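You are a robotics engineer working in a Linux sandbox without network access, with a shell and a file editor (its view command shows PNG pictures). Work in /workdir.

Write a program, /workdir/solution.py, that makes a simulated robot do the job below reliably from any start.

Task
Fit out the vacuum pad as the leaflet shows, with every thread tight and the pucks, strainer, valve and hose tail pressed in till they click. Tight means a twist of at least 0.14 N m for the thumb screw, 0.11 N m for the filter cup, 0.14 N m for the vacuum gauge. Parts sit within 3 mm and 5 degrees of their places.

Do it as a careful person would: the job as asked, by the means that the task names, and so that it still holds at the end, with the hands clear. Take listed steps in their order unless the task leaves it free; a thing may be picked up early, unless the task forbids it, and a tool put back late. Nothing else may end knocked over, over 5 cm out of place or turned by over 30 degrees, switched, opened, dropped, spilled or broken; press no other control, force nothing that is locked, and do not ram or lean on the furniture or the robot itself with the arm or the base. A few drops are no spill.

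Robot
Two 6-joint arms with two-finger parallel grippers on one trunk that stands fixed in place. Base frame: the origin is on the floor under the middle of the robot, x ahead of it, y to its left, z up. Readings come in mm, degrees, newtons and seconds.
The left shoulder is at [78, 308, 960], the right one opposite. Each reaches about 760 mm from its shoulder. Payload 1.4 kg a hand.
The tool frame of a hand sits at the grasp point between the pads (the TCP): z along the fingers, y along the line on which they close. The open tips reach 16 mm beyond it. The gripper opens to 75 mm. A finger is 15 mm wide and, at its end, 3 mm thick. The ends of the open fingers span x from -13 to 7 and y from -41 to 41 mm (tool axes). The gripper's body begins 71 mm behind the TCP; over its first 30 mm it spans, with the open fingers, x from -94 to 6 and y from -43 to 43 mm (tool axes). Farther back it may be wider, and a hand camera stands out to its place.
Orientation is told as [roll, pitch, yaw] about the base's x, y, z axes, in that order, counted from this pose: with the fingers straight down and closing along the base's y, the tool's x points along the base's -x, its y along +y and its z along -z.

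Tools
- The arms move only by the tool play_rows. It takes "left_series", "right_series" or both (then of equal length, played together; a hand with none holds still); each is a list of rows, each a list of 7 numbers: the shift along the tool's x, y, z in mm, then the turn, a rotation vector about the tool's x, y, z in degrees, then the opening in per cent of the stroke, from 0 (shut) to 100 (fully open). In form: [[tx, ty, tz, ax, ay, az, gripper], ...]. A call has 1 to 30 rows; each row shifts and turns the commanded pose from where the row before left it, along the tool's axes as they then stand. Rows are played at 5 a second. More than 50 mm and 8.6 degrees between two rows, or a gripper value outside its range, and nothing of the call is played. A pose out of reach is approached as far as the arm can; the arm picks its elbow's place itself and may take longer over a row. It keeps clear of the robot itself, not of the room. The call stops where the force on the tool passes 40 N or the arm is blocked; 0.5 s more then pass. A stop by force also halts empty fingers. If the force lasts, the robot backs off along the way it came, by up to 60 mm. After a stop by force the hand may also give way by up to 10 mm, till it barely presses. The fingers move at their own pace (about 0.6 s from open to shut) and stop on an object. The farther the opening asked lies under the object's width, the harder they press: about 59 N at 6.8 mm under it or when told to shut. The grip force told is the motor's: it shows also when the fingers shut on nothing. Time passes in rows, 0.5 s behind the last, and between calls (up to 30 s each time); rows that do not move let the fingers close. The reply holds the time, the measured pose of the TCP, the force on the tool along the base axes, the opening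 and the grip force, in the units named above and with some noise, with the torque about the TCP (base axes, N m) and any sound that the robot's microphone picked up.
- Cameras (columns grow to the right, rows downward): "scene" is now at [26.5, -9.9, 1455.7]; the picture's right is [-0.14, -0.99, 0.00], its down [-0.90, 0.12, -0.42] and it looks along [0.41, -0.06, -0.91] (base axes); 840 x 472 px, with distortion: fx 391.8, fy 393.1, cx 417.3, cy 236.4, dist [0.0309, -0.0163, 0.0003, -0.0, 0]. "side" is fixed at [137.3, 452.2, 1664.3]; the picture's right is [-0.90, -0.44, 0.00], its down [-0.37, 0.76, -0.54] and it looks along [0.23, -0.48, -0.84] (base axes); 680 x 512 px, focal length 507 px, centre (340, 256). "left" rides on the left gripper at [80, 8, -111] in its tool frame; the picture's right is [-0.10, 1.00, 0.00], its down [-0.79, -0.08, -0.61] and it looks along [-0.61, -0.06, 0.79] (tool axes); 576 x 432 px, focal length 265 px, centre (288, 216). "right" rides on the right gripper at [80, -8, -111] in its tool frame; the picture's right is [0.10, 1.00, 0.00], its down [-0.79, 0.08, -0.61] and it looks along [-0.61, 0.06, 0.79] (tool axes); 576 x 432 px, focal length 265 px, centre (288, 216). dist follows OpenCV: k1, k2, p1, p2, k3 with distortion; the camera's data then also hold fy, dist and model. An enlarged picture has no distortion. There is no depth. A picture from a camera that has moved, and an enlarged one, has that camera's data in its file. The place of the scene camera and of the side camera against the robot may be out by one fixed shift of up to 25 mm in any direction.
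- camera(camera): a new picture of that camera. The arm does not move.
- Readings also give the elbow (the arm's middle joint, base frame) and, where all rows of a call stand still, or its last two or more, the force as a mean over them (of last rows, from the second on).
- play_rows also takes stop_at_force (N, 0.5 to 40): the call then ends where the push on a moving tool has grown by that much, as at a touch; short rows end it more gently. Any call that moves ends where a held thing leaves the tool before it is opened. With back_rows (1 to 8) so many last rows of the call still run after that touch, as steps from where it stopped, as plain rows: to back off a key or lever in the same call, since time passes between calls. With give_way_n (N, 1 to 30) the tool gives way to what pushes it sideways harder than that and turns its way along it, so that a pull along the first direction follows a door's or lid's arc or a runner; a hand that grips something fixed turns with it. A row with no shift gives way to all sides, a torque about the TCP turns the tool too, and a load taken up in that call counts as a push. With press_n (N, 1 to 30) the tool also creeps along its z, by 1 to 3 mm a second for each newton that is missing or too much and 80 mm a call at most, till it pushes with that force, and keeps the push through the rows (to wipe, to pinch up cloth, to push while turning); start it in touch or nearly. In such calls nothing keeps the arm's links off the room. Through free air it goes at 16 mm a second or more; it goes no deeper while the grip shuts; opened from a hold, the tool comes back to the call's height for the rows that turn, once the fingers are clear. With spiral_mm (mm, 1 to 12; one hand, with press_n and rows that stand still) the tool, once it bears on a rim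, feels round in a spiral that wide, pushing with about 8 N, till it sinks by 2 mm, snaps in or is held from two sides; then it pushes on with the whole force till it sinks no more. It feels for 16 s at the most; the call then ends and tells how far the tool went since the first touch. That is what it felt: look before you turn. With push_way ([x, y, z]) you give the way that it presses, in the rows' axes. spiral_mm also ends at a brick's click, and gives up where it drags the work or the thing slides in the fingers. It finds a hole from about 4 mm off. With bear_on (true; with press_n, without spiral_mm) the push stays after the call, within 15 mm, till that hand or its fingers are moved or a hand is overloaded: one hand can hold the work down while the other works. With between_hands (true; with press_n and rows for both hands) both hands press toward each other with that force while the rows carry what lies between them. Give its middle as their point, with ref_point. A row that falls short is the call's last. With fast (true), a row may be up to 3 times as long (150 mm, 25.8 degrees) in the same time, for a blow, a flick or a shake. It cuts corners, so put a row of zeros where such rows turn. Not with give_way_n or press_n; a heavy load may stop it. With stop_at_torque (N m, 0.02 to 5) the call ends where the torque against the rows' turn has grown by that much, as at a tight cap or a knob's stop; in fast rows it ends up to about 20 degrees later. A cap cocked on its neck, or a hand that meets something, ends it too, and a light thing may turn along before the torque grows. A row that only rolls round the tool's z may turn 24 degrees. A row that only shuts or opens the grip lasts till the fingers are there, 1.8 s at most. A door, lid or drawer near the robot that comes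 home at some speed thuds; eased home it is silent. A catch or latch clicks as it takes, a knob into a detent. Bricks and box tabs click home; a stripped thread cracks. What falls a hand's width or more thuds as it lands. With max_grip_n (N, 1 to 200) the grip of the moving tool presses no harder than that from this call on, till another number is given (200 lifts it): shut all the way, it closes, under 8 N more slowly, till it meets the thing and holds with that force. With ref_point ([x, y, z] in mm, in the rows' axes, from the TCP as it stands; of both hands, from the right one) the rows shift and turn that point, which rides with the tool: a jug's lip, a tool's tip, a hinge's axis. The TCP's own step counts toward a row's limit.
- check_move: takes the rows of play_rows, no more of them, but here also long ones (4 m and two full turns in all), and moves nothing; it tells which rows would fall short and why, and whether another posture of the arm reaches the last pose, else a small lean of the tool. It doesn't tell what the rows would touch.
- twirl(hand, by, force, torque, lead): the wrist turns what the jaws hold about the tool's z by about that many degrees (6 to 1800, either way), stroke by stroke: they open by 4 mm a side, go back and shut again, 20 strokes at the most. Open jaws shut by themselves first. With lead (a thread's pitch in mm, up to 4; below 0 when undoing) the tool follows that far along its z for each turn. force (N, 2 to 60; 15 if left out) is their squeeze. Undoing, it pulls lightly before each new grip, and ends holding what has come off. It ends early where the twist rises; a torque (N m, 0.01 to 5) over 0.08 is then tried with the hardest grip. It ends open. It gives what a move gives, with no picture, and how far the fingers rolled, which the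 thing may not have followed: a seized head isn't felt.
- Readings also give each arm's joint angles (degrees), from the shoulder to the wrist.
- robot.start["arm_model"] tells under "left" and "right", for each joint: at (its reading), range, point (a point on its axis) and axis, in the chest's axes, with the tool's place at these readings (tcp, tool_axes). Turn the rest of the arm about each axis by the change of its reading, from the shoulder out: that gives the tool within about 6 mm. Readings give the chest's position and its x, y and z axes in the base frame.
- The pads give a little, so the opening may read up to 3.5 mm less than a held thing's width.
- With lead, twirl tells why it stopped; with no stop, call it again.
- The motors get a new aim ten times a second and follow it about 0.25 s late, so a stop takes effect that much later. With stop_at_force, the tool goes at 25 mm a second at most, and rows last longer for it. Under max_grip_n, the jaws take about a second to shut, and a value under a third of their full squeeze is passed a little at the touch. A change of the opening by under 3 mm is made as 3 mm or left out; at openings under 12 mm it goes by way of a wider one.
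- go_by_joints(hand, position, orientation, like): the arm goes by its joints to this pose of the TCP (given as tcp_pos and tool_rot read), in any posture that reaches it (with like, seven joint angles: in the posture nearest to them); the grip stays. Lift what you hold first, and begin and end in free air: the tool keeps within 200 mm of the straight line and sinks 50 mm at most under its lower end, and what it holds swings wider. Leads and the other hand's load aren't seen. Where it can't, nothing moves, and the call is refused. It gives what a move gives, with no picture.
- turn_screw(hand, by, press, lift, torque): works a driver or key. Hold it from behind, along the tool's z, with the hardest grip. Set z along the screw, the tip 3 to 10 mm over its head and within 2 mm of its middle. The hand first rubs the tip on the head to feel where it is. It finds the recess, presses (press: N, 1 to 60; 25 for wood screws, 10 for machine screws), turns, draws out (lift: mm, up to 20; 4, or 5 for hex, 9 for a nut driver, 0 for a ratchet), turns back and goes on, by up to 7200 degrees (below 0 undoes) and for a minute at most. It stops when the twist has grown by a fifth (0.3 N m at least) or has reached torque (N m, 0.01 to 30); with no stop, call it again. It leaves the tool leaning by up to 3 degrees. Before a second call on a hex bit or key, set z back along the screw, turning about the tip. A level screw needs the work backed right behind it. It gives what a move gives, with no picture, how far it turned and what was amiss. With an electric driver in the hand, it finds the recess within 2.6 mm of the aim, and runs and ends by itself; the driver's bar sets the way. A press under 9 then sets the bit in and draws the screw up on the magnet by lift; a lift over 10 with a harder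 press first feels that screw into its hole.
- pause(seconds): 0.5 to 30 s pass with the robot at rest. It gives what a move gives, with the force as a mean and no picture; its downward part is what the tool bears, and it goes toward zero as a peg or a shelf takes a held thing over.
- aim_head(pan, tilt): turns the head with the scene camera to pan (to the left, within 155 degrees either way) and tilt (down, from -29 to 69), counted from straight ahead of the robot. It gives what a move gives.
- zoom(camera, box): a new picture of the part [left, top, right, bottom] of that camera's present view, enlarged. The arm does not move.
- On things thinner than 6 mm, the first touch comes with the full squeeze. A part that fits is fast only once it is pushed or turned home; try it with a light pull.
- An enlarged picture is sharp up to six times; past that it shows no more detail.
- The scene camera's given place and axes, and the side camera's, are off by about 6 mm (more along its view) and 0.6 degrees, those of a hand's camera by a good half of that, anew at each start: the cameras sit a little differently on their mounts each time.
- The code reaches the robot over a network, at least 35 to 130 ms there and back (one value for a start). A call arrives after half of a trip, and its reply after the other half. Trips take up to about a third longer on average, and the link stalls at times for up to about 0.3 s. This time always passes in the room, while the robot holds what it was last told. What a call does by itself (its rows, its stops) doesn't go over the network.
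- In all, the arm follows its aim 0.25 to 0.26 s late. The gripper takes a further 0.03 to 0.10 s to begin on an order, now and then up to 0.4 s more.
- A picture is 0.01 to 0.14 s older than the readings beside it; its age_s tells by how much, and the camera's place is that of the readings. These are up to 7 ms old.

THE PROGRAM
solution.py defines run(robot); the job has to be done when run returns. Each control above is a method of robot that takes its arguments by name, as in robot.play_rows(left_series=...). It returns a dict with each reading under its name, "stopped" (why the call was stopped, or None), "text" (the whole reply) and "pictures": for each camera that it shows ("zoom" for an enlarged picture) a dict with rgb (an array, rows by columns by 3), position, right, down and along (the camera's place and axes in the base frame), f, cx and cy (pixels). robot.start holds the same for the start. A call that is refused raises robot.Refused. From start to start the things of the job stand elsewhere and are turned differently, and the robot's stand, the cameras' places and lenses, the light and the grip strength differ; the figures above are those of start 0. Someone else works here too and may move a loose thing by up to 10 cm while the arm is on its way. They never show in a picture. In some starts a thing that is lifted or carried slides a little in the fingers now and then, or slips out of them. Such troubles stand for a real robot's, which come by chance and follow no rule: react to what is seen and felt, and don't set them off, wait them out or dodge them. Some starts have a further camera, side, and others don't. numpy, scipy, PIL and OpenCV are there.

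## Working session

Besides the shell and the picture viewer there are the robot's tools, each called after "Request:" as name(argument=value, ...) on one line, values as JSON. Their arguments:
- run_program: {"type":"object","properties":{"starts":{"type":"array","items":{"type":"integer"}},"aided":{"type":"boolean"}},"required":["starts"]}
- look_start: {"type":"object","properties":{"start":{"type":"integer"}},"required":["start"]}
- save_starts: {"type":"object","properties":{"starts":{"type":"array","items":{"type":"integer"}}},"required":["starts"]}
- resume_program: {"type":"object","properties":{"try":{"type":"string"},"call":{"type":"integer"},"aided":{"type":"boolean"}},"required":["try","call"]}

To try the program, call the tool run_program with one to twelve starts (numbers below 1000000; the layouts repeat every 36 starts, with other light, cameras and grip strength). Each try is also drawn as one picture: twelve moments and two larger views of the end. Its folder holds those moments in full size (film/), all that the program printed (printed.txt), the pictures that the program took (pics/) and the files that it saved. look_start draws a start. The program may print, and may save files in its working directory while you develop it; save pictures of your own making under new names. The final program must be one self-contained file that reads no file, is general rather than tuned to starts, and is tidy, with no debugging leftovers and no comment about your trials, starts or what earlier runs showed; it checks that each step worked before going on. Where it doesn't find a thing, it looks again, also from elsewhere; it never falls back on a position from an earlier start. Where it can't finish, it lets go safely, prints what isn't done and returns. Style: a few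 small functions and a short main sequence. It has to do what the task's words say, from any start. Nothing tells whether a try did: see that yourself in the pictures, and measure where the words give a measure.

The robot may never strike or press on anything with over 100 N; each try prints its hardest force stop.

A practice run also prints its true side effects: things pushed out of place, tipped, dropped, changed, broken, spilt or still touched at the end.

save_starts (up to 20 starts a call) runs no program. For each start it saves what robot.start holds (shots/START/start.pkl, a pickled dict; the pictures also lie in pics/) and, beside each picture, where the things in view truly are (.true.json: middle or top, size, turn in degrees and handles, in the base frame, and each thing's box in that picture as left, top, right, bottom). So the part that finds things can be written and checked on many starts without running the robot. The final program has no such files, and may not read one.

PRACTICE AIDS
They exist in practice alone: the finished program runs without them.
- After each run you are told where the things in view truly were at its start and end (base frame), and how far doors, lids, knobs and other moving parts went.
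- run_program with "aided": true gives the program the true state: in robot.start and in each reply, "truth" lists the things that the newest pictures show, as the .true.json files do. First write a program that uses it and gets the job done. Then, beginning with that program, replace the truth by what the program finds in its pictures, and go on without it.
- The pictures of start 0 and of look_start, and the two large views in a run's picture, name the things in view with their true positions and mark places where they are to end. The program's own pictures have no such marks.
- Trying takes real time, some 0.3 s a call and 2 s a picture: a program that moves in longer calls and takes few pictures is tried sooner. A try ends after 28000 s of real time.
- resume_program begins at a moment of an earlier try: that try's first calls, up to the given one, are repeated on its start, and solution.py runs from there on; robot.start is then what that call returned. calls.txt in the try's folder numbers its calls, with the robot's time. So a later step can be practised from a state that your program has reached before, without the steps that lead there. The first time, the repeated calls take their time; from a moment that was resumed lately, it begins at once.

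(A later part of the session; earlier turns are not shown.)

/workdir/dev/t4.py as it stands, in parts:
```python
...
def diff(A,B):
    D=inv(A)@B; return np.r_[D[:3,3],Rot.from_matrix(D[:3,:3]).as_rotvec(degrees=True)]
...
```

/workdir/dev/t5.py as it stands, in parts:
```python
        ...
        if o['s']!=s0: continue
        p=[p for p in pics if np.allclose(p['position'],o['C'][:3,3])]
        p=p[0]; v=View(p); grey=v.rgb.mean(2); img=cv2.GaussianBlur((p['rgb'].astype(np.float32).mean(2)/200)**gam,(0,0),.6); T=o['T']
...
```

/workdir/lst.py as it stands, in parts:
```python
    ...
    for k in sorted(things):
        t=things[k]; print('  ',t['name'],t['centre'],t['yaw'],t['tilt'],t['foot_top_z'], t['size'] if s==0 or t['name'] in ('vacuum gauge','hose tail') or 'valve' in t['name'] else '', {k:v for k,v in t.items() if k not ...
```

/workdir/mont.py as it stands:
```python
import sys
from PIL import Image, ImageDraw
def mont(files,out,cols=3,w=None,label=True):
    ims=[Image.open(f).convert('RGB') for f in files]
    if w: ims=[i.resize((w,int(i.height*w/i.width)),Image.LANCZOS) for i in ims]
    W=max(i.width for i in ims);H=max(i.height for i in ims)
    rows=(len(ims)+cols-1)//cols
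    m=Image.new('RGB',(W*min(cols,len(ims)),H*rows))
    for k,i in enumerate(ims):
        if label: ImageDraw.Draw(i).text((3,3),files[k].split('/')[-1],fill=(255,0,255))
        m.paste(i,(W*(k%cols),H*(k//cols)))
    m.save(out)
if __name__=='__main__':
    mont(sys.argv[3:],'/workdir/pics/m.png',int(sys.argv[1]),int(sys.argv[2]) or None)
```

```bash
mkdir -p /workdir/src && cd /workdir && cat > src/a_geometry.py <<'E'
import itertools

import cv2
import numpy as np
from numpy.linalg import inv, norm
from scipy.optimize import least_squares
from scipy.spatial import ConvexHull
from scipy.spatial.transform import Rotation

# ---------------------------------------------------------------- geometry (mm, degrees)

X, Y, Z = np.eye(3)
DOWN = np.diag([-1.0, 1, -1])


def unit(v):
    return v / np.maximum(norm(v, axis=-1, keepdims=True), 1e-9)


def pose(place=(0, 0, 0), axes=np.eye(3)):
    """Homogeneous transforms from places and rotation matrices; both may be stacks."""
    place = np.asarray(place, float)
    T = np.zeros(np.broadcast_shapes(place.shape[:-1], axes.shape[:-2]) + (4, 4))
    T[..., :3, :3], T[..., :3, 3], T[..., 3, 3] = axes, place, 1
    return T


def turn(axis, angle=1.0):
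    """Rotation by angle * |axis| degrees about the axis."""
    vector = np.asarray(angle, float)[..., None] * axis
    axes = Rotation.from_rotvec(vector.reshape(-1, 3), degrees=True).as_matrix()
    return pose(axes=axes.reshape(vector.shape + (3,)))


def rotvec(T):
    return Rotation.from_matrix(T[..., :3, :3]).as_rotvec(degrees=True)


def step(v):
    """The transform of a shift v[:3] and a rotation vector v[3:]."""
    return pose(v[:3]) @ turn(v[3:])


def gap(A, B):
    """The step that leads from pose A to pose B, in the axes of A."""
    D = inv(A) @ B
    return np.concatenate([D[..., :3, 3], rotvec(D)], -1)


def carry(T, points):
    return points @ np.swapaxes(T[..., :3, :3], -1, -2) + (T[..., None, :3, 3] if T.ndim > 2 else T[:3, 3])


def angle_between(a, b):
    return np.degrees(np.arccos(np.clip((unit(a) * unit(b)).sum(-1), -1, 1)))


def swing(a, b):
    """The shortest rotation that lays direction a on direction b."""
    return turn(unit(np.cross(a, b) + 1e-7 * np.cross(a, [0.6, 0.8, 0.1])), angle_between(a, b))


def about(point, T):
    """T applied about a point instead of the origin."""
    return pose(point) @ T @ pose(-np.asarray(point, float))


# ---------------------------------------------------------------- arm kinematics

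SIDES = {"left": -1, "right": 1}
SHOULDER, UPPER, FORE, CRANK, WRIST, TOOL = 20, 264, 245, 60, 74, np.array([44, 0, 166.4])
LOWEST, HIGHEST = np.array([-148, -88, 22, -88, 2, -118]), np.array([173, 118, 175, 88, 178, 118])


def arm_base(side):
    return np.array([60.0, -300 * side, 960])


def forward(side, q):
    """Tool poses for joint angles q[..., 6]."""
    q = np.moveaxis(q, -1, 0)
    return (pose(arm_base(side)) @ turn(Z, side * q[0]) @ pose(SHOULDER * X) @ turn(Y, q[1]) @ pose(UPPER * Z)
            @ turn(Y, q[2]) @ pose([-CRANK, 0, FORE]) @ turn(Y, q[3]) @ pose(WRIST * Z)
            @ turn(X, side * (q[4] - 90)) @ turn(Z, side * q[5]) @ pose(TOOL))


def inverse(side, T):
    """Elbow-up joint angles for tool poses, and their margin to the joint limits (below 0: out of reach)."""
    wrist = T[..., :3, 3] - T[..., :3, :3] @ TOOL - arm_base(side)
    heading = np.arctan2(wrist[..., 1], wrist[..., 0])
    M = (turn(Z, -np.degrees(heading)) @ T)[..., :3, :3]
    pitch = np.arctan2(M[..., 0, 2], M[..., 2, 2]) % (2 * np.pi)
    out = np.hypot(wrist[..., 0], wrist[..., 1]) - SHOULDER - WRIST * np.sin(pitch)
    up, fore = wrist[..., 2] - WRIST * np.cos(pitch), np.hypot(FORE, CRANK)
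    stretch = (out ** 2 + up ** 2 - UPPER ** 2 - fore ** 2) / (2 * UPPER * fore)
    bend = np.arccos(np.clip(stretch, -1, 1))
    lean = np.arctan2(out, up) - np.arctan2(fore * np.sin(bend), UPPER + fore * np.cos(bend))
    elbow = bend + np.arctan2(CRANK, FORE)
    q = np.degrees(np.stack([side * heading, lean, elbow, pitch - lean - elbow,
                             np.pi / 2 - side * np.arcsin(np.clip(M[..., 1, 2], -1, 1)),
                             side * np.arctan2(M[..., 1, 0], M[..., 1, 1])], -1))
    return q, np.minimum(q - LOWEST, HIGHEST - q).min(-1) - 100 * np.maximum(stretch - 1, 0)


E
cat > src/b_shapes.py <<'E'
# ---------------------------------------------------------------- shapes of the things

def box(material, xs, ys, zs):
    return material, np.array(list(itertools.product(xs, ys, zs)), float)


def lathe(material, profile, at=np.eye(4), sides=32):
    """A convex piece turned about z from a profile of (radius, height) pairs."""
    around = turn(Z, np.arange(sides) * 360 / sides)[:, :3, 0]
    return material, carry(at, np.vstack([r * around + z * Z for r, z in profile]))


def drum(material, radius, low, high, chamfer=0.0, **options):
    profile = [(radius - chamfer, low), (radius, low + chamfer), (radius, high - chamfer), (radius - chamfer, high)]
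    return lathe(material, sorted(set(profile)), **options)


def hole(material, x, y, z, radius):
    """A round mark on a level face; it runs clockwise, as the material lies outside."""
    return material, np.array([x, y, z]) + radius * turn(Z, np.arange(20) * -18)[:, :3, 0]


def frame(material, x, y, z, way):
    """A rectangular mark on a level face, with the material inside (way 1) or outside (way -1)."""
    return material, np.array([[x, y, z], [-x, y, z], [-x, -y, z], [x, -y, z]], float)[::way]


class Shape:
    """A rigid body made of convex pieces, with samples along its edges and marks."""

    def __init__(self, pieces, marks=(), spacing=1.5):
        self.pieces, self.planes, edges = pieces, [], []
        for material, corners in pieces:
            hull = ConvexHull(corners)
            self.planes.append(np.unique(hull.equations.round(5), axis=0))
            for face, others in enumerate(hull.neighbors):
                for k, other in enumerate(others):
                    a, b = hull.equations[[face, other], :3]
                    if face < other and a @ b < 0.9999:
                        edges.append((material, *corners[np.delete(hull.simplices[face], k)], a, b, a + b))
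        for material, line in marks:
            edges += [(material, p, q, Z, Z, np.cross(q - p, Z)) for p, q in zip(line, np.roll(line, -1, 0))]
        material, start, end, face_a, face_b, outward = (np.array(column) for column in zip(*edges))
        length = norm(end - start, axis=1)
        count = np.ceil(length / spacing).astype(int)
        edge, part = np.repeat(np.arange(len(count)), count), np.concatenate([(np.arange(n) + 0.5) / n for n in count])
        self.points = start[edge] + (end - start)[edge] * part[:, None]
        self.material, self.length = material[edge], (length / count)[edge]
        self.tangent, self.outward = unit(end - start)[edge], unit(outward)[edge]
        self.face_a, self.face_b = face_a[edge], face_b[edge]
        bend = (self.face_a * self.face_b).sum(1)
        self.drawn = (bend < 0.3) | (bend > 0.9999)
        self.corners = np.vstack([corners for _, corners in pieces])
        self.middle = (self.corners.min(0) + self.corners.max(0)) / 2
        self.radius = norm(self.corners - self.middle, axis=1).max()

    def blocks(self, points, eye):
        """Which of the points this shape hides from the eye (both in its own frame)."""
        hidden, ray = np.zeros(len(points), bool), unit(eye - points)
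        for (material, _), planes in zip(self.pieces, self.planes):
            if material != "clear":
                height, climb = points @ planes[:, :3].T + planes[:, 3] + 0.06, ray @ planes[:, :3].T
                cross = -height / np.where(climb == 0, 1e-9, climb)
                hidden |= np.where(climb < 0, cross, 0).max(1, initial=0) < np.where(climb < 0, 1e4, cross).min(1)
        return hidden


class Thing:
    def __init__(self, kind, T, shape=None):
        self.kind, self.T, self.shape = kind, T, shape or SHAPES[kind]

    def middle(self):
        return carry(self.T, self.shape.middle)

    def hides(self, points, eye):
        back = inv(self.T)
        return self.shape.blocks(carry(back, points), carry(back, eye))

    def outline(self, eye, others=()):
        """Indices of the edge samples that show from the eye."""
        shape, own_eye = self.shape, carry(inv(self.T), eye)
        a, b = (((own_eye - shape.points) * face).sum(1) > 0 for face in (shape.face_a, shape.face_b))
        index = np.flatnonzero((a != b) | (a & b & shape.drawn))
        index = index[~shape.blocks(shape.points[index], own_eye)]
        for other in others:
            index = index[~other.hides(carry(self.T, shape.points[index]), eye)]
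        return index


PUCK_HOLES = list(itertools.product((38, -38), (27, -27)))
SIDEWAYS = pose([0, 0, 9]) @ turn(X, -90)
SHAPES = {
    "pad": Shape([box("metal", (-89.3, 89.3), (-74.7, 74.7), (-17, 0)), box("wood", (-106, 134), (-183, 87), (-37, -17))],
                 [frame("metal", 81.6, 66.6, 0, -1), frame("metal", 68.4, 53.4, 0, 1), hole("metal", 0, 0, 0, 6)]
                 + [hole("metal", x, y, 0, 3.3) for x, y in PUCK_HOLES]
                 + [hole("wood", 114, y, -17, 4.5) for y in (-50, 50)]
                 + [hole("wood", x, -145, -17, 3) for x in (-40, 40)], spacing=3),
    "board": Shape([box("pine", (-140, 140), (-115, 115), (0, 18))], spacing=4),
    "manifold": Shape([box("metal", (-82, 82), (-18, 18), (0, 24)), box("metal", (-55, 55), (-45, -18), (0, 5)),
                       drum("brass", 15, 24, 31, 0.6, at=pose([-25, 0, 0])), drum("brass", 3.5, 31, 41, 0.6, at=pose([-25, 0, 0])),
                       drum("brass", 8, 18, 35, at=SIDEWAYS, sides=6), drum("brass", 3, 35, 49, 0.6, at=SIDEWAYS)],
                      [hole("metal", x, 0, 24, 4.5) for x in (-66, 23, 66)] + [hole("metal", x, -33, 5, 3.5) for x in (-40, 40)],
                      spacing=2.5),
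    "screw": Shape([drum("black", 11, 20, 32, 0.6), drum("black", 7, 0, 20), drum("steel", 2.6, -14, 0, 0.6)]),
    "puck": Shape([drum("blue", 10, 0, 8, 0.8), drum("blue", 3, -9, 0, 0.6)]),
    "strainer": Shape([drum("bronze", 9.5, 0, 7, 0.8), drum("bronze", 5.5, -9, 0, 0.6)]),
    "long strip": Shape([box("black", (-81, 81), (-6, 6), (-6.5, 6.5))], spacing=2),
    "short strip": Shape([box("black", (-53, 53), (-6, 6), (-6.5, 6.5))], spacing=2),
    "fence": Shape([box("beech", (-70, 70), (-8, 8), (0, 36))]
                   + [drum("beech", 4, -12, 0, 0.6, at=pose(x * X)) for x in (-50, 50)], spacing=2),
    "cartridge": Shape([drum("cream", 9, 0, 24, 0.5)], [hole("cream", 0, 0, 24, 4)]),
    "cup": Shape([drum("clear", 18, 0, 40, 0.5)]),
    "gauge": Shape([drum("black", 20, 10, 26, 0.8), drum("brass", 7, 0, 10, sides=6), drum("brass", 4, -10, 0, 0.6)],
                   [hole("black", 0, 0, 26, 18)]),
    "hose tail": Shape([drum("brass", 7, 0, 14, 0.6), drum("brass", 4.5, 14, 34, 0.8), drum("brass", 4, -10, 0, 0.6)]),
    "valve": Shape([drum("red", 10, 18, 26, 0.8), drum("brass", 7, 0, 18, 0.6), drum("brass", 4, -10, 0, 0.6)]),
}

FINGER = [(16, -6, 3), (-12, -32, 7), (-42, -60, 17), (-58, -103, 22), (-71, -103, 22)]  # z, back edge, thickness


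def finger_shape(way):
    rings = [box("dark", (back, 6), (0, way * thick), (z,))[1] for z, back, thick in FINGER]
    return Shape([("dark", np.vstack(pair)) for pair in zip(rings, rings[1:])], spacing=2)


FINGERS = {way: finger_shape(way) for way in (1, -1)}
PALM = Shape([box("dark", (-100, 6), (-43, 43), (-115, -71)), box("dark", (-75, -13), (-32, 32), (-200, -115)),
              box("dark", (6, 102), (-24, 24), (-142, -106))], spacing=10)


def gripper(T, width):
    """The fingers and the palm of a hand at tool pose T."""
    return [Thing("finger", T @ pose(way * width / 2 * Y), FINGERS[way]) for way in (1, -1)] + [Thing("palm", T, PALM)]


E
cat > src/c_vision.py <<'E'
# ---------------------------------------------------------------- fitting shapes to pictures

class View:
    """An undistorted picture with the pose and the lens of its camera."""

    def __init__(self, rgb, C, focal, centre, white=np.ones(3)):
        self.rgb, self.C, self.focal, self.centre, self.white = rgb, C, focal, centre, white
        self.eye, self.size = C[:3, 3], np.array(rgb.shape[1::-1])

    def project(self, points):
        local = (points - self.eye) @ self.C[:3, :3]
        return local[..., :2] / np.maximum(local[..., 2:], 1) * self.focal + self.centre

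    def ray(self, pixels):
        flat = (pixels - self.centre) / self.focal
        return np.concatenate([flat, np.ones_like(flat[..., :1])], -1) @ self.C[:3, :3].T

    def on_level(self, pixels, z):
        ray = self.ray(pixels)
        return self.eye + ray * (z - self.eye[2]) / np.minimum(ray[..., 2:], -1e-3)

    def scale(self, point):
        """Pixels per millimetre at a point."""
        return self.focal / max((point - self.eye) @ self.C[:3, 2], 1)

    def inside(self, pixels, rim=2):
        return ((pixels >= rim) & (pixels <= self.size - 1 - rim)).all(-1)

    def sample(self, pixels, image=None):
        grid = pixels.reshape(len(pixels), -1, 2).astype(np.float32)
        image = self.rgb if image is None else image
        values = cv2.remap(image, grid, None, cv2.INTER_LINEAR, borderMode=cv2.BORDER_REPLICATE)
        return values.reshape(pixels.shape[:-1] + image.shape[2:])

    def edges(self, thing, others=()):
        """The visible edge samples of a thing: indices, points, pixels and outward normals in the picture."""
        index = thing.outline(self.eye, others)
        points, axes = carry(thing.T, thing.shape.points[index]), thing.T[:3, :3].T
        pixels = self.project(points)
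        along = self.project(points + 0.1 * thing.shape.tangent[index] @ axes) - pixels
        outward = self.project(points + 0.1 * thing.shape.outward[index] @ axes) - pixels
        normals = unit(along[:, ::-1] * [1, -1])
        normals *= np.where((normals * outward).sum(1) < 0, -1, 1)[:, None]
        weights = thing.shape.length[index] * norm(along, axis=1) / (0.1 * self.scale(thing.middle()))
        return index, points, pixels, normals, weights


def view_of(picture, C=None):
    if C is None:
        axes = np.column_stack([picture["right"], picture["down"], picture["along"]])
        C = pose(picture["position"], Rotation.from_matrix(axes).as_matrix())
    rgb = cv2.GaussianBlur(picture["rgb"].astype(np.float32), (0, 0), 0.7)
    return View(rgb, C, picture["f"], np.array([picture["cx"], picture["cy"]]) - 0.5)


def nearest_edges(view, pixels, normals, reach):
    """Along each normal, the offset in pixels and the strength of the likeliest edge."""
    pitch = max(0.5, reach / 12)
    offsets = np.arange(-np.ceil(reach / pitch) - 3, np.ceil(reach / pitch) + 3.5) * pitch
    line, across = pixels[:, None] + normals[:, None] * offsets[:, None], normals[:, None, ::-1] * [1, -1]
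    profile = np.mean([view.sample(line + k * max(1, pitch) * across) for k in (-2, -1, 0, 1, 2)], 0)
    strength = norm(np.diff(np.log(profile + 25), axis=1), axis=2) / min(pitch, 1)
    slope = norm(np.diff((profile / 255) ** 2.2, axis=1), axis=2)
    offsets = (offsets[1:] + offsets[:-1]) / 2
    peak = (slope >= np.roll(slope, 1, 1)) & (slope >= np.roll(slope, -1, 1)) & (abs(offsets) <= reach)
    score = peak * np.sqrt(strength) * np.exp(-(offsets / reach) ** 2)
    rows, best = np.arange(len(pixels)), np.clip(score.argmax(1), 1, len(offsets) - 2)
    before, top, after = (slope[rows, best + k] for k in (-1, 0, 1))
    fine = np.clip(0.5 * (before - after) / np.minimum(before - 2 * top + after, -1e-9), -1, 1)
    return offsets[best] + fine * pitch, strength[rows, best] * (score[rows, best] > 0)


def edge_equations(view, thing, others, reach):
    """Rows (d pixel / d step of the thing about its middle), offsets and weights of its edges; reach in mm."""
    _, points, pixels, normals, lengths = view.edges(thing, others)
    seen = view.inside(pixels)
    points, pixels, normals, lengths = points[seen], pixels[seen], normals[seen], lengths[seen]
    if not len(points):
        return np.zeros((0, 6)), np.zeros(0), np.zeros(0), np.zeros(0)
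    scale = view.scale(thing.middle())
    offsets, strength = nearest_edges(view, pixels, normals, max(1.5, reach * scale))
    shift = np.stack([((view.project(points + 0.01 * e) - pixels) * normals).sum(1) * 100 for e in (X, Y, Z)], 1)
    rows = np.hstack([shift, np.radians(np.cross(points - thing.middle(), shift))])
    return rows / scale, offsets / scale, np.clip(strength / 0.08, 0, 1) ** 2, lengths


def fit(thing, views, others=(), spread=(10, 10), reaches=(2.5, 1.5, 1, 0.6, 0.4)):
    """Pull the thing's pose onto the edges in the views; spread says how far (mm, degrees) it may be out.

    Returns the share of its outline that lies on edges, and the information matrix of the pose."""
    prior, total = np.diag(1 / np.repeat(spread, 6 // len(spread)) ** 2.0), np.zeros(6)
    for reach in reaches:
        parts = [edge_equations(view, thing, others, reach) for view in views]
        rows, offsets, clear, lengths = (np.concatenate(column) for column in zip(*parts))
        change = np.zeros(6)
        for _ in range(6):
            agree = 1 / (1 + ((offsets - rows @ change) / (reach / 3)) ** 2)
            weighted = rows.T * (clear * agree ** 2 * lengths / (reach / 2) ** 2 / 5)
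            information = weighted @ rows
            change = np.linalg.solve(information + prior, weighted @ offsets - prior @ total)
        total += change
        thing.T = pose(change[:3]) @ about(thing.middle(), turn(change[3:])) @ thing.T
    return (np.sqrt(clear) * (agree > 0.3)) @ lengths / max(lengths.sum(), 1), information


E
cat > build.py <<'E'
import glob,sys
src=''.join(open(f).read() for f in sorted(glob.glob('/workdir/src/*.py')))
open('/workdir/dev/lib.py','w').write(src)
E
python3 build.py
cat > dev/dbg.py <<'E'
import numpy as np, cv2, pickle
def overlay(view, things, others=(), crop=None, up=1, img=None, col=(255,0,255)):
    im=np.clip(view.rgb if img is None else img,0,255).astype(np.uint8)
    if crop is None: lo=np.zeros(2,int); hi=view.size
    else:
        c=view.project(crop[0]); r=crop[1]*view.scale(crop[0]); lo=np.clip(c-r,0,view.size-2).astype(int); hi=np.clip(c+r,lo+2,view.size).astype(int)
    im=np.ascontiguousarray(im[lo[1]:hi[1],lo[0]:hi[0]])
    if up>20: up=up/max(im.shape[:2])
    im=cv2.resize(im,None,fx=up,fy=up,interpolation=cv2.INTER_CUBIC)
    for t in things:
        px=view.edges(t,[o for o in others if o is not t])[2]
        for u in (px-lo+.5)*up-.5:
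            if 0<=u[0]<im.shape[1]-1 and 0<=u[1]<im.shape[0]-1: im[int(u[1]+.5),int(u[0]+.5)]=col
    return im
def sheet(ims,cols,out='/workdir/pics/m.png',labels=None):
    H=max(i.shape[0] for i in ims);W=max(i.shape[1] for i in ims);rows=(len(ims)+cols-1)//cols
    m=np.zeros((rows*H,min(cols,len(ims))*W,3),np.uint8)
    for k,i in enumerate(ims):
        y,x=k//cols*H,k%cols*W; m[y:y+i.shape[0],x:x+i.shape[1]]=i
        if labels: cv2.putText(m,labels[k],(x+2,y+12),0,.42,(255,255,0),1,cv2.LINE_AA)
    cv2.imwrite(out,m[...,::-1])
class Log:
    def __init__(s,robot,keep=True): s.r=robot;s.log=[];s.start=robot.start;s.Refused=robot.Refused;s.keep=keep;s.n=0
    def __getattr__(s,n):
        def f(**k):
            s.n+=1
            try: r=getattr(s.r,n)(**k)
            except s.r.Refused as e:
                print('refused',n,e); raise
            if s.keep: s.log.append((n,k,r))
            return r
        return f
    def save(s): pickle.dump((s.start,s.log),open('log.pkl','wb'))
E
cat > dev/u1.py <<'E'
import sys,pickle,time; sys.path.insert(0,'/workdir/dev')
t0=time.time()
from lib import *
print(time.time()-t0)
from dbg import *
st,log=pickle.load(open('runs/008_start1/log.pkl','rb'))
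for n,k,r in log:
    if n in('zoom','camera'):
        p=list(r['pictures'].values())[0]; print(k,p['rgb'].shape,{a:b for a,b in p.items() if a in('f','cx','cy','fy','position','along')})
q=np.random.uniform([-40,0,40,-60,40,-100],[40,60,120,60,140,100],(5,6))
print(np.abs(inverse(1,forward(1,q))[0]-q).max(1),np.abs(inverse(-1,forward(-1,q))[0]-q).max(1))
print(forward(-1,np.array(st['left_joint angles'])[[0,1,3,4,5,6]])[:3,3],st['left_tcp_pos'])
E
OMP_NUM_THREADS=1 python3 dev/u1.py | cut -c1-250
```

```text
1.7749526500701904
{'camera': 'scene'} (472, 840, 3) {'position': array([4.0900e+01, 1.0000e-01, 1.4674e+03]), 'along': array([ 5.456e-01,  4.000e-04, -8.380e-01]), 'f': 310.7, 'cx': 417.3, 'cy': 236.4, 'fy': 311.7}
{'camera': 'scene', 'box': [142, 171, 352, 289]} (475, 840, 3) {'position': array([4.0900e+01, 1.0000e-01, 1.4674e+03]), 'along': array([ 5.456e-01,  4.000e-04, -8.380e-01]), 'f': 1257.0, 'cx': 1100.9, 'cy': 262.8}
{'camera': 'scene', 'box': [269, 171, 479, 289]} (475, 840, 3) {'position': array([4.0900e+01, 1.0000e-01, 1.4674e+03]), 'along': array([ 5.456e-01,  4.000e-04, -8.380e-01]), 'f': 1248.6, 'cx': 592.1, 'cy': 262.6}
{'camera': 'scene', 'box': [397, 171, 607, 289]} (475, 840, 3) {'position': array([4.0900e+01, 1.0000e-01, 1.4674e+03]), 'along': array([ 5.456e-01,  4.000e-04, -8.380e-01]), 'f': 1253.2, 'cx': 81.8, 'cy': 262.7}
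{'camera': 'scene', 'box': [142, 204, 352, 322]} (475, 840, 3) {'position': array([4.0900e+01, 1.0000e-01, 1.4674e+03]), 'along': array([ 5.456e-01,  4.000e-04, -8.380e-01]), 'f': 1257.0, 'cx': 1100.6, 'cy': 130.4}
{'camera': 'scene', 'box': [269, 204, 479, 322]} (475, 840, 3) {'position': array([4.0900e+01, 1.0000e-01, 1.4674e+03]), 'along': array([ 5.456e-01,  4.000e-04, -8.380e-01]), 'f': 1249.2, 'cx': 592.4, 'cy': 131.0}
{'camera': 'scene', 'box': [397, 204, 607, 322]} (475, 840, 3) {'position': array([4.0900e+01, 1.0000e-01, 1.4674e+03]), 'along': array([ 5.456e-01,  4.000e-04, -8.380e-01]), 'f': 1253.2, 'cx': 81.8, 'cy': 130.5}
[5.68434189e-14 2.84217094e-14 2.84217094e-14 7.81597009e-14
 5.68434189e-14] [5.68434189e-14 2.84217094e-14 2.84217094e-14 7.81597009e-14
 5.68434189e-14]
[ 309.94209326  248.41443058 1014.58423995] [309.8, 248.3, 1014.4]
```

```bash
cd /workdir; python3 mont.py 3 560 shots/{1,5,10}/pics/000_scene.png $(ls shots/*/pics/000_side.png | head -3); python3 - <<'E'
import json
t=json.load(open('/workdir/shots/10/pics/000_scene.true.json'))
print(type(t)); 
for x in (t if isinstance(t,list) else t['things'])[:3]: print(x)
E
```

```text
<class 'dict'>
{'name': 'vacuum pad', 'centre': [553.0, -81.0, 758.0], 'size': [270.0, 240.0, 37.0], 'yaw': 176.0, 'tilt': 0, 'foot_top_z': [740.0, 777.0], 'box': [342, 177, 445, 275]}
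{'name': 'long seal strip', 'centre': [560.0, 280.0, 764.0], 'size': [12.0, 162.0, 13.0], 'yaw': -90.0, 'tilt': 0, 'foot_top_z': [758.0, 771.0]}
{'name': 'long seal strip', 'centre': [540.0, 318.0, 746.0], 'size': [12.0, 162.0, 13.0], 'yaw': 88.0, 'tilt': 0, 'foot_top_z': [740.0, 753.0], 'box': [227, 232, 236, 291]}
```

View /workdir/pics/m.png

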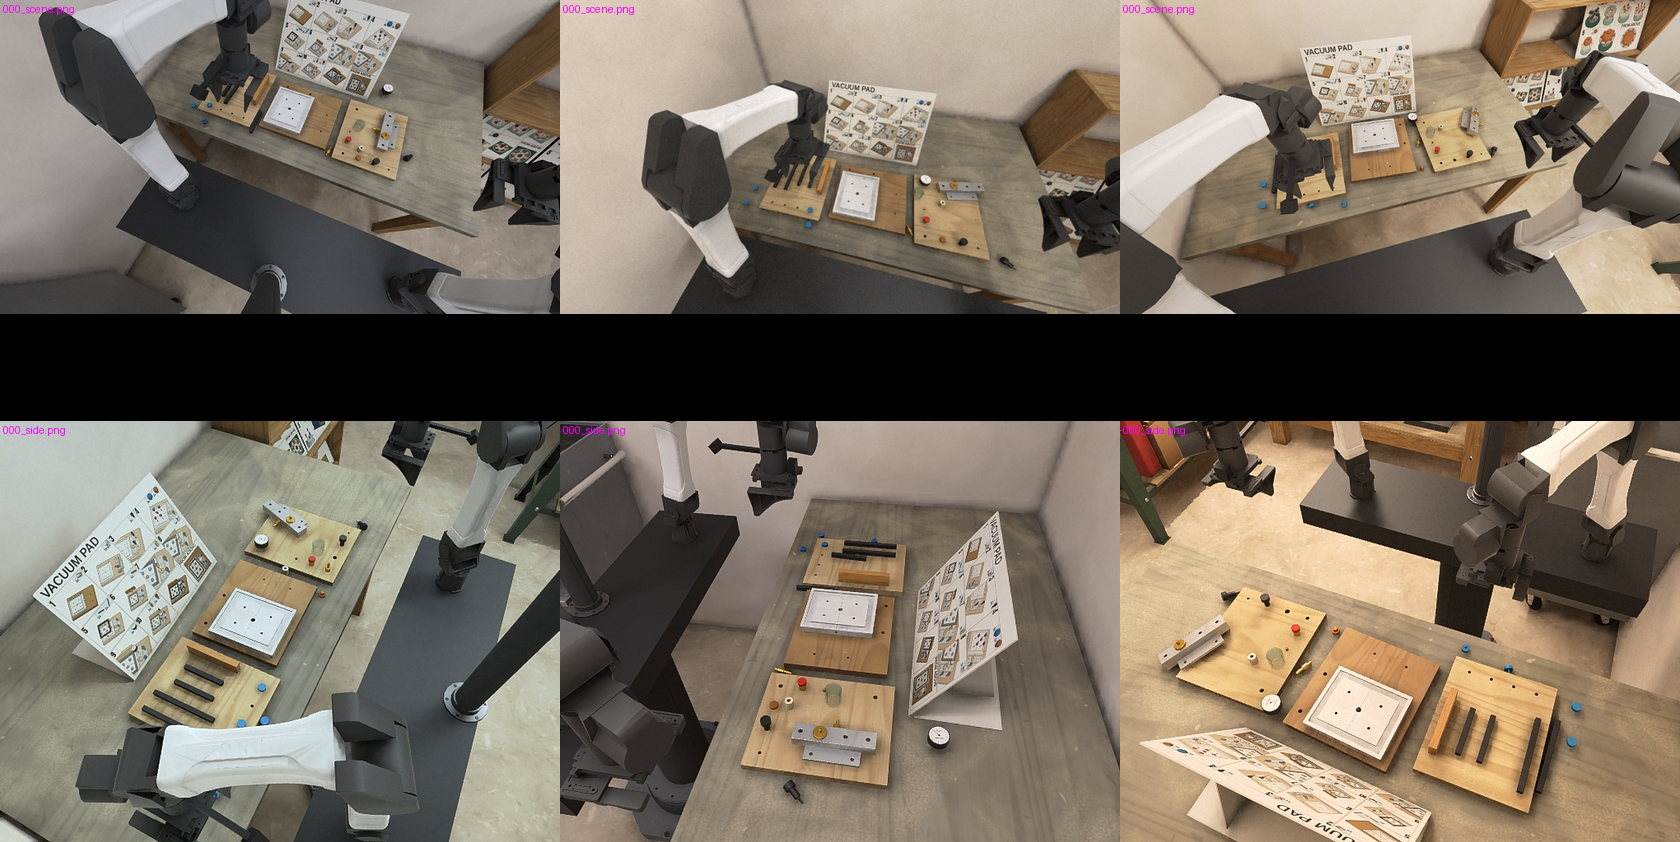

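```bash
cd /workdir && cat > src/d_survey.py <<'E'
# ---------------------------------------------------------------- the table as the head camera sees it

PAD_HEIGHT, BOARD_HEIGHT = 37, 18


def tones(view, rgb=None):
    """Log brightness, redness and blueness against the view's white."""
    red, green, blue = np.moveaxis(np.log(((view.rgb if rgb is None else rgb) + 6) / (view.white + 6)), -1, 0)
    return np.stack([(red + green + blue) / 3, red - green, blue - green], -1).astype(np.float32)


def plan_picture(view, z, middle, half, pitch, yaw=0):
    """The level z as seen from above: the picture and the table points of its pixels."""
    grid = np.mgrid[-half:half:pitch, -half:half:pitch]
    points = carry(pose([middle[0], middle[1], z]) @ turn(Z, yaw), np.stack([grid[0], grid[1], 0 * grid[0]], -1))
    return view.sample(view.project(points)), points


def match_slab(view, z, middle, half, yaws, layers, rim=12, pitch=4):
    """Best (score, pose) of a flat pattern; layers are (x range, y range, brightness, warmth), the largest first."""
    low, high = np.array(layers[0][:2]).T + [[-rim], [rim]]
    pattern = np.zeros((*((high - low) // pitch), 2), np.float32)
    for xs, ys, *tone in layers:
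        pattern[slice(*(np.array(xs) - low[0]) // pitch), slice(*(np.array(ys) - low[1]) // pitch)] = tone
    best = (-1, None)
    for yaw in yaws:
        rgb, points = plan_picture(view, z, middle, half, pitch, yaw)
        tone = tones(view, rgb)
        scores = cv2.matchTemplate(np.dstack([tone[..., 0], tone[..., 1] - tone[..., 2]]), pattern, cv2.TM_CCOEFF_NORMED)
        if scores.max() > best[0]:
            corner = points[np.unravel_index(scores.argmax(), scores.shape)]
            best = scores.max(), pose(corner) @ turn(Z, yaw) @ pose([*-low, 0])
    return best


PAD_LAYERS = [((-106, 134), (-183, 87), 0, 0.7), ((-96, 89), (-75, 75), 0.8, 0)]
BOARD_LAYERS = [((-140, 140), (-115, 115), 0.3, 0.5)]


def spot_pad(view, z=775):
    """A rough pose of the pad, or None."""
    score, T = match_slab(view, z, view.on_level(view.centre, z), 600, range(0, 360, 8), PAD_LAYERS, pitch=6)
    yaw = np.degrees(np.arctan2(T[1, 0], T[0, 0]))
    score, T = max((match_slab(view, height, T[:3, 3], 280, yaw + np.arange(-6, 7, 1.5), PAD_LAYERS, pitch=3)
                    for height in (z - 20, z, z + 20)), key=lambda found: found[0])
    return T if score > 0.6 else None


def stitch(tiles, overview, focal):
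    """One large view from enlarged pictures of a camera, evened out to the overview's exposure."""
    corners = np.vstack([(np.array([[0, 0], tile.size - 1]) - tile.centre) / tile.focal for tile in tiles]) * focal
    low, size = np.floor(corners.min(0)), np.ceil(np.ptp(corners, axis=0)).astype(int)
    total, count = np.zeros((size[1], size[0], 3), np.float32), np.full((size[1], size[0], 1), 1e-6, np.float32)
    for tile in tiles:
        probe = np.mgrid[20:tile.size[0] - 20:8, 20:tile.size[1] - 20:8].T.reshape(-1, 2)
        gain = np.median((overview.sample(overview.project(tile.eye + 500 * tile.ray(probe))) + 1) / (tile.sample(probe) + 1), 0)
        warp = np.column_stack([np.eye(2) * focal / tile.focal, -low - tile.centre * focal / tile.focal])
        weight = np.outer(*(np.minimum(np.arange(n), np.arange(n)[::-1]).clip(0, 20) ** 2 for n in tile.size[::-1]))
        layer = cv2.warpAffine(np.dstack([tile.rgb * gain * weight[..., None], weight]).astype(np.float32), warp, tuple(size))
        total += layer[..., :3]
        count += layer[..., 3:]
    return View(total / count, overview.C, focal, -low, overview.white)


E
python3 build.py
cat > solution.py <<'E'
import sys; sys.path.insert(0,'/workdir/dev')
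from lib import *
from dbg import *
def run(robot):
    R=Log(robot)
    for h in SIDES: R.go_by_joints(hand=h,position=[150,-500*SIDES[h],1040],orientation=[0,0,0])
    R.aim_head(pan=0,tilt=56)
    p=R.camera(camera='scene')['pictures']['scene']
    H,W=p['rgb'].shape[:2]
    o=view_of(R.zoom(camera='scene',box=[0,0,W,H])['pictures']['zoom'])
    T=spot_pad(o); print(T)
    mid=carry(T,np.array([14,-48,-37.]))
    v=view_of(p)
    u=v.project(mid+np.array([[x,y,0] for x in (-280,280) for y in (-560,560)]))
    lo=np.maximum(u.min(0),0);hi=np.minimum(u.max(0),[W,H])
    w=int(min(W/3.6,840*p['f']/1500));h=int(w*H/W)
    nx=int(np.ceil((hi[0]-lo[0]-8)/(w-8)));ny=int(np.ceil((hi[1]-lo[1]-8)/(h-8)))
    for y in np.linspace(lo[1],hi[1]-h,ny):
        for x in np.linspace(lo[0],hi[0]-w,nx):
            R.zoom(camera='scene',box=[int(x),int(y),int(x)+w,int(y)+h])
    print(nx,ny,p['f'])
    R.save()
E
cat > dev/u1.py <<'E'
import sys,pickle,time; sys.path.insert(0,'/workdir/dev')
from lib import *
from dbg import *
for s in range(12):
    st,log=pickle.load(open(f'runs/008_start{s}/log.pkl','rb'))
    pics=[list(r['pictures'].values())[0] for n,k,r in log if n in('zoom','camera')]
    t0=time.time(); o=view_of(pics[0]); T=spot_pad(o); t1=time.time()
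    tr=[t for t in st['truth'] if t['name']=='vacuum pad'][0]
    v=stitch([view_of(p) for p in pics[1:]],o,1400); t2=time.time()
    pad=Thing('pad',T); sc,inf=fit(pad,[v],spread=(20,3),reaches=(8,6,4,3,2,1.5,1,.6,.5)); t3=time.time()
    print(s,carry(T,np.array([14,-48,-19])).round(),carry(pad.T,np.array([14,-48,-19])).round(1),rotvec(pad.T).round(2),tr['centre'],tr['yaw'],round(sc,2),np.sqrt(np.diag(inv(inf))).round(2),np.diff([t0,t1,t2,t3]).round(2))
E
OMP_NUM_THREADS=1 python3 dev/u1.py | cut -c1-250
```

```text
0 [ 495. -106.  756.] [ 490.8 -105.8  766.3] [-0.07  3.38  1.01] [489.0, -85.0, 758.0] -89.0 0.4 [0.15 0.03 0.25 0.05 0.04 0.03] [0.39 0.26 0.05]
1 [513. 131. 756.] [508.3 130.1 756.4] [0.11 0.2  0.34] [530.0, 110.0, 758.0] -90.0 0.69 [0.1  0.04 0.15 0.04 0.03 0.02] [0.35 0.17 0.05]
2 [496. -39. 756.] [490.7 -39.4 760.9] [ 0.31 -0.67  2.6 ] [471.0, -39.0, 758.0] -87.0 0.74 [0.09 0.02 0.14 0.04 0.03 0.02] [0.35 0.16 0.05]
3 [530. -34. 756.] [524.4 -34.5 766. ] [0.4  2.74 0.39] [530.0, -40.0, 758.0] -90.0 0.34 [0.18 0.04 0.27 0.05 0.04 0.03] [0.35 0.16 0.05]
4 [ 474. -100.  756.] [467.3 -99.7 761.9] [-0.34 -0.54 -0.11] [430.0, -90.0, 758.0] -90.0 0.63 [0.09 0.03 0.14 0.04 0.03 0.02] [0.34 0.21 0.05]
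5 [450. -22. 756.] [447.6 -23.7 761. ] [ 0.07  2.5  -0.66] [430.0, 10.0, 758.0] -90.0 0.33 [0.15 0.03 0.26 0.06 0.04 0.03] [0.36 0.18 0.05]
6 [540. -95. 756.] [532.  -93.9 770.8] [0.15 2.78 0.81] [521.0, -84.0, 758.0] -89.0 0.35 [0.19 0.03 0.27 0.05 0.04 0.03] [0.36 0.16 0.05]
7 [469. -65. 736.] [463.2 -67.  748.5] [ 0.53  3.69 -1.58] [461.0, -81.0, 758.0] -92.0 0.39 [0.15 0.03 0.29 0.06 0.05 0.03] [0.35 0.17 0.05]
8 [ 435. -104.  756.] [ 431.9 -106.1  759.3] [0.41 2.57 0.23] [430.0, -90.0, 758.0] -90.0 0.38 [0.14 0.04 0.24 0.05 0.04 0.03] [0.4  0.23 0.06]
9 [388. -55. 756.] [384.3 -55.9 762.3] [-0.03  2.37  0.19] [380.0, -40.0, 758.0] -90.0 0.37 [0.11 0.03 0.23 0.06 0.04 0.02] [0.4  0.21 0.06]
10 [545. -77. 756.] [537.9 -72.6 765.3] [ -0.26  -0.22 -94.1 ] [553.0, -81.0, 758.0] 176.0 0.7 [0.11 0.03 0.15 0.05 0.03 0.02] [0.35 0.16 0.05]
11 [522. -13. 756.] [517.6 -14.8 768.5] [-0.41  2.68 -0.04] [485.0, -3.0, 758.0] -90.0 0.36 [0.18 0.04 0.27 0.05 0.04 0.03] [0.38 0.18 0.05]
```

```bash
cd /workdir && python3 - <<'E'
s=open('src/c_vision.py').read()
s+='''def tones(view, rgb=None):
    """Log brightness, redness and blueness against the view's white."""
    red, green, blue = np.moveaxis(np.log(((view.rgb if rgb is None else rgb) + 6) / (view.white + 6)), -1, 0)
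    return np.stack([(red + green + blue) / 3, red - green, blue - green], -1).astype(np.float32)


COLOURS = {}


def likeness(tone, material):
    """From 0 to 1, how much the tones look like the material."""
    if material not in COLOURS:
        return np.ones(tone.shape[:-1], np.float32)
    low, high = np.array(COLOURS[material], np.float32).T
    beyond = np.maximum(low - tone, 0) + np.maximum(tone - high, 0)
    return np.exp(-((beyond / np.float32([0.2, 0.04, 0.06])) ** 2).sum(-1))


def patch(view, point, half, pitch):
    """A square view aimed at the point, half mm to each side and with pitch mm to a pixel."""
    size, distance = 2 * int(half / pitch) + 1, norm(point - view.eye)
    C = about(view.eye, swing(view.C[:3, 2], point - view.eye)) @ view.C
    small = View(np.zeros((size, size, 3)), C, distance / pitch, np.full(2, size // 2), view.white)
    pixels = view.project(small.eye + distance * small.ray(np.mgrid[:size, :size].T))
    spots = 0.3 * pitch * view.scale(point) * np.array([[1, 1], [1, -1], [-1, 1], [-1, -1]])
    small.rgb = np.mean([view.sample(pixels + spot) for spot in spots], 0)
    return small, view.inside(pixels)


def search(view, kind, poses, radius, others=(), keep=1, pitch=None):
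    """Try each pose at all shifts across the view up to radius mm; the best things with their scores."""
    things = [Thing(kind, T) for T in poses]
    shape, middle = things[0].shape, np.mean([thing.middle() for thing in things], 0)
    pitch = pitch or np.clip(shape.radius / 50, 0.5, 1.5)
    span, inset = int(radius / pitch), 1.2 / pitch + 0.5
    small, valid = patch(view, middle, 1.3 * shape.radius + radius + 20, pitch)
    tone, logs = tones(small), cv2.GaussianBlur(np.log(small.rgb + 25), (0, 0), 0.7)
    slope_u, slope_v = cv2.Sobel(logs, -1, 1, 0) / 8, cv2.Sobel(logs, -1, 0, 1) / 8
    ways, materials = turn(Z, np.arange(16) * 22.5)[:, :2, 0], sorted(set(shape.material))
    steep = np.sqrt((slope_u ** 2 + slope_v ** 2).sum(2))
    crest = (steep / (cv2.dilate(steep, np.ones((3, 3))) + 1e-6)) ** 4 * (1 - np.exp(-(steep / 0.03) ** 2))
    answers = np.zeros((len(materials), 16) + valid.shape, np.float32)
    for k, (u, v) in enumerate(ways):
        edge = crest * (((u * slope_u + v * slope_v) ** 2).sum(2) / (steep ** 2 + 1e-9)) ** 3
        edge = cv2.GaussianBlur(cv2.dilate(edge.astype(np.float32), np.ones((3, 3))), (0, 0), 0.8)
        for m, material in enumerate(materials):
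            within = np.roll(likeness(tone, material), np.rint([inset * v, inset * u]).astype(int), (0, 1))
            answers[m, k] = np.where(valid, within * (0.25 + 0.75 * edge) - 0.45, 0)
    windows = np.lib.stride_tricks.sliding_window_view(answers, (2 * span + 1,) * 2, (2, 3))
    found = []
    for thing in things:
        index, _, pixels, normals, weights = small.edges(thing, others)
        u, v = np.clip(np.rint(pixels).astype(int) - span, 0, windows.shape[2] - 1).T
        way = np.rint(np.arctan2(normals[:, 1], normals[:, 0]) / np.pi * 8).astype(int) % 16
        scores = np.tensordot(weights.astype(np.float32), windows[np.searchsorted(materials, shape.material[index]), way, v, u], 1)
        down, right = (np.array(np.unravel_index(scores.argmax(), scores.shape)) - span) / small.scale(thing.middle())
        thing.T = pose(small.C[:3, :2] @ [right, down]) @ thing.T
        found.append((scores.max(), thing))
    return sorted(found, key=lambda entry: -entry[0])[:keep]


'''
open('src/c_vision.py','w').write(s)
s=open('src/d_survey.py').read()
a=s.index('def tones'); b=s.index('def plan_picture')
s=s[:a]+s[b:]
s+='''def settle_slab(view, kind, T, others=(), radius=12, depths=(-14, -7, 0, 7, 14)):
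    """The pad or a board, fitted to the view from a rough pose, and the share of its outline that was found."""
    poses = [pose(depth * unit(T[:3, 3] - view.eye)) @ T @ turn(Z, yaw) for yaw in (-2, -1, 0, 1, 2) for depth in depths]
    slab = search(view, kind, poses, radius, others, pitch=1)[0][1]
    return slab, fit(slab, [view], others, (10, 1), (2, 1.5, 1, 1, 0.6, 0.6, 0.5))[0]


'''
open('src/d_survey.py','w').write(s)
E
python3 build.py
sed -i 's/pad=Thing(.pad.,T); sc,inf=.*/pad,sc=settle_slab(v,"pad",T); t3=time.time()/; s/np.sqrt(np.diag(inv(inf))).round(2),//' dev/u1.py
OMP_NUM_THREADS=1 python3 dev/u1.py | cut -c1-250
```

```text
0 [ 495. -106.  756.] [ 483.1 -106.1  768.5] [ 0.   -0.11  1.03] [489.0, -85.0, 758.0] -89.0 0.77 [0.4  0.26 0.28]
1 [513. 131. 756.] [508.2 130.1 756.4] [0.11 0.2  0.34] [530.0, 110.0, 758.0] -90.0 0.7 [0.39 0.18 0.28]
2 [496. -39. 756.] [490.7 -39.4 760.9] [ 0.31 -0.67  2.6 ] [471.0, -39.0, 758.0] -87.0 0.75 [0.39 0.18 0.28]
3 [530. -34. 756.] [517.2 -34.8 767.9] [ 0.15 -0.3   0.13] [530.0, -40.0, 758.0] -90.0 0.68 [0.39 0.21 0.27]
4 [ 474. -100.  756.] [467.3 -99.7 761.9] [-0.34 -0.53 -0.12] [430.0, -90.0, 758.0] -90.0 0.6 [0.39 0.2  0.28]
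5 [450. -22. 756.] [442.1 -23.8 762.5] [-0.29 -0.33 -0.93] [430.0, 10.0, 758.0] -90.0 0.74 [0.39 0.18 0.28]
6 [540. -95. 756.] [525.3 -94.  771.9] [ 0.2  -0.37  0.8 ] [521.0, -84.0, 758.0] -89.0 0.76 [0.39 0.19 0.28]
7 [469. -65. 736.] [456.7 -67.  749.5] [ 0.28  0.11 -1.71] [461.0, -81.0, 758.0] -92.0 0.73 [0.39 0.17 0.26]
8 [ 435. -104.  756.] [ 426.8 -106.2  760.8] [ 0.35 -0.12  0.27] [430.0, -90.0, 758.0] -90.0 0.69 [0.38 0.21 0.28]
9 [388. -55. 756.] [378.2 -56.2 766.1] [-0.3  -0.32 -0.04] [380.0, -40.0, 758.0] -90.0 0.71 [0.39 0.2  0.25]
10 [545. -77. 756.] [537.8 -72.6 765.4] [ -0.25  -0.2  -94.1 ] [553.0, -81.0, 758.0] 176.0 0.71 [0.36 0.16 0.27]
11 [522. -13. 756.] [508.7 -15.3 772.4] [-0.76 -0.45 -0.45] [485.0, -3.0, 758.0] -90.0 0.71 [0.4  0.19 0.29]
```

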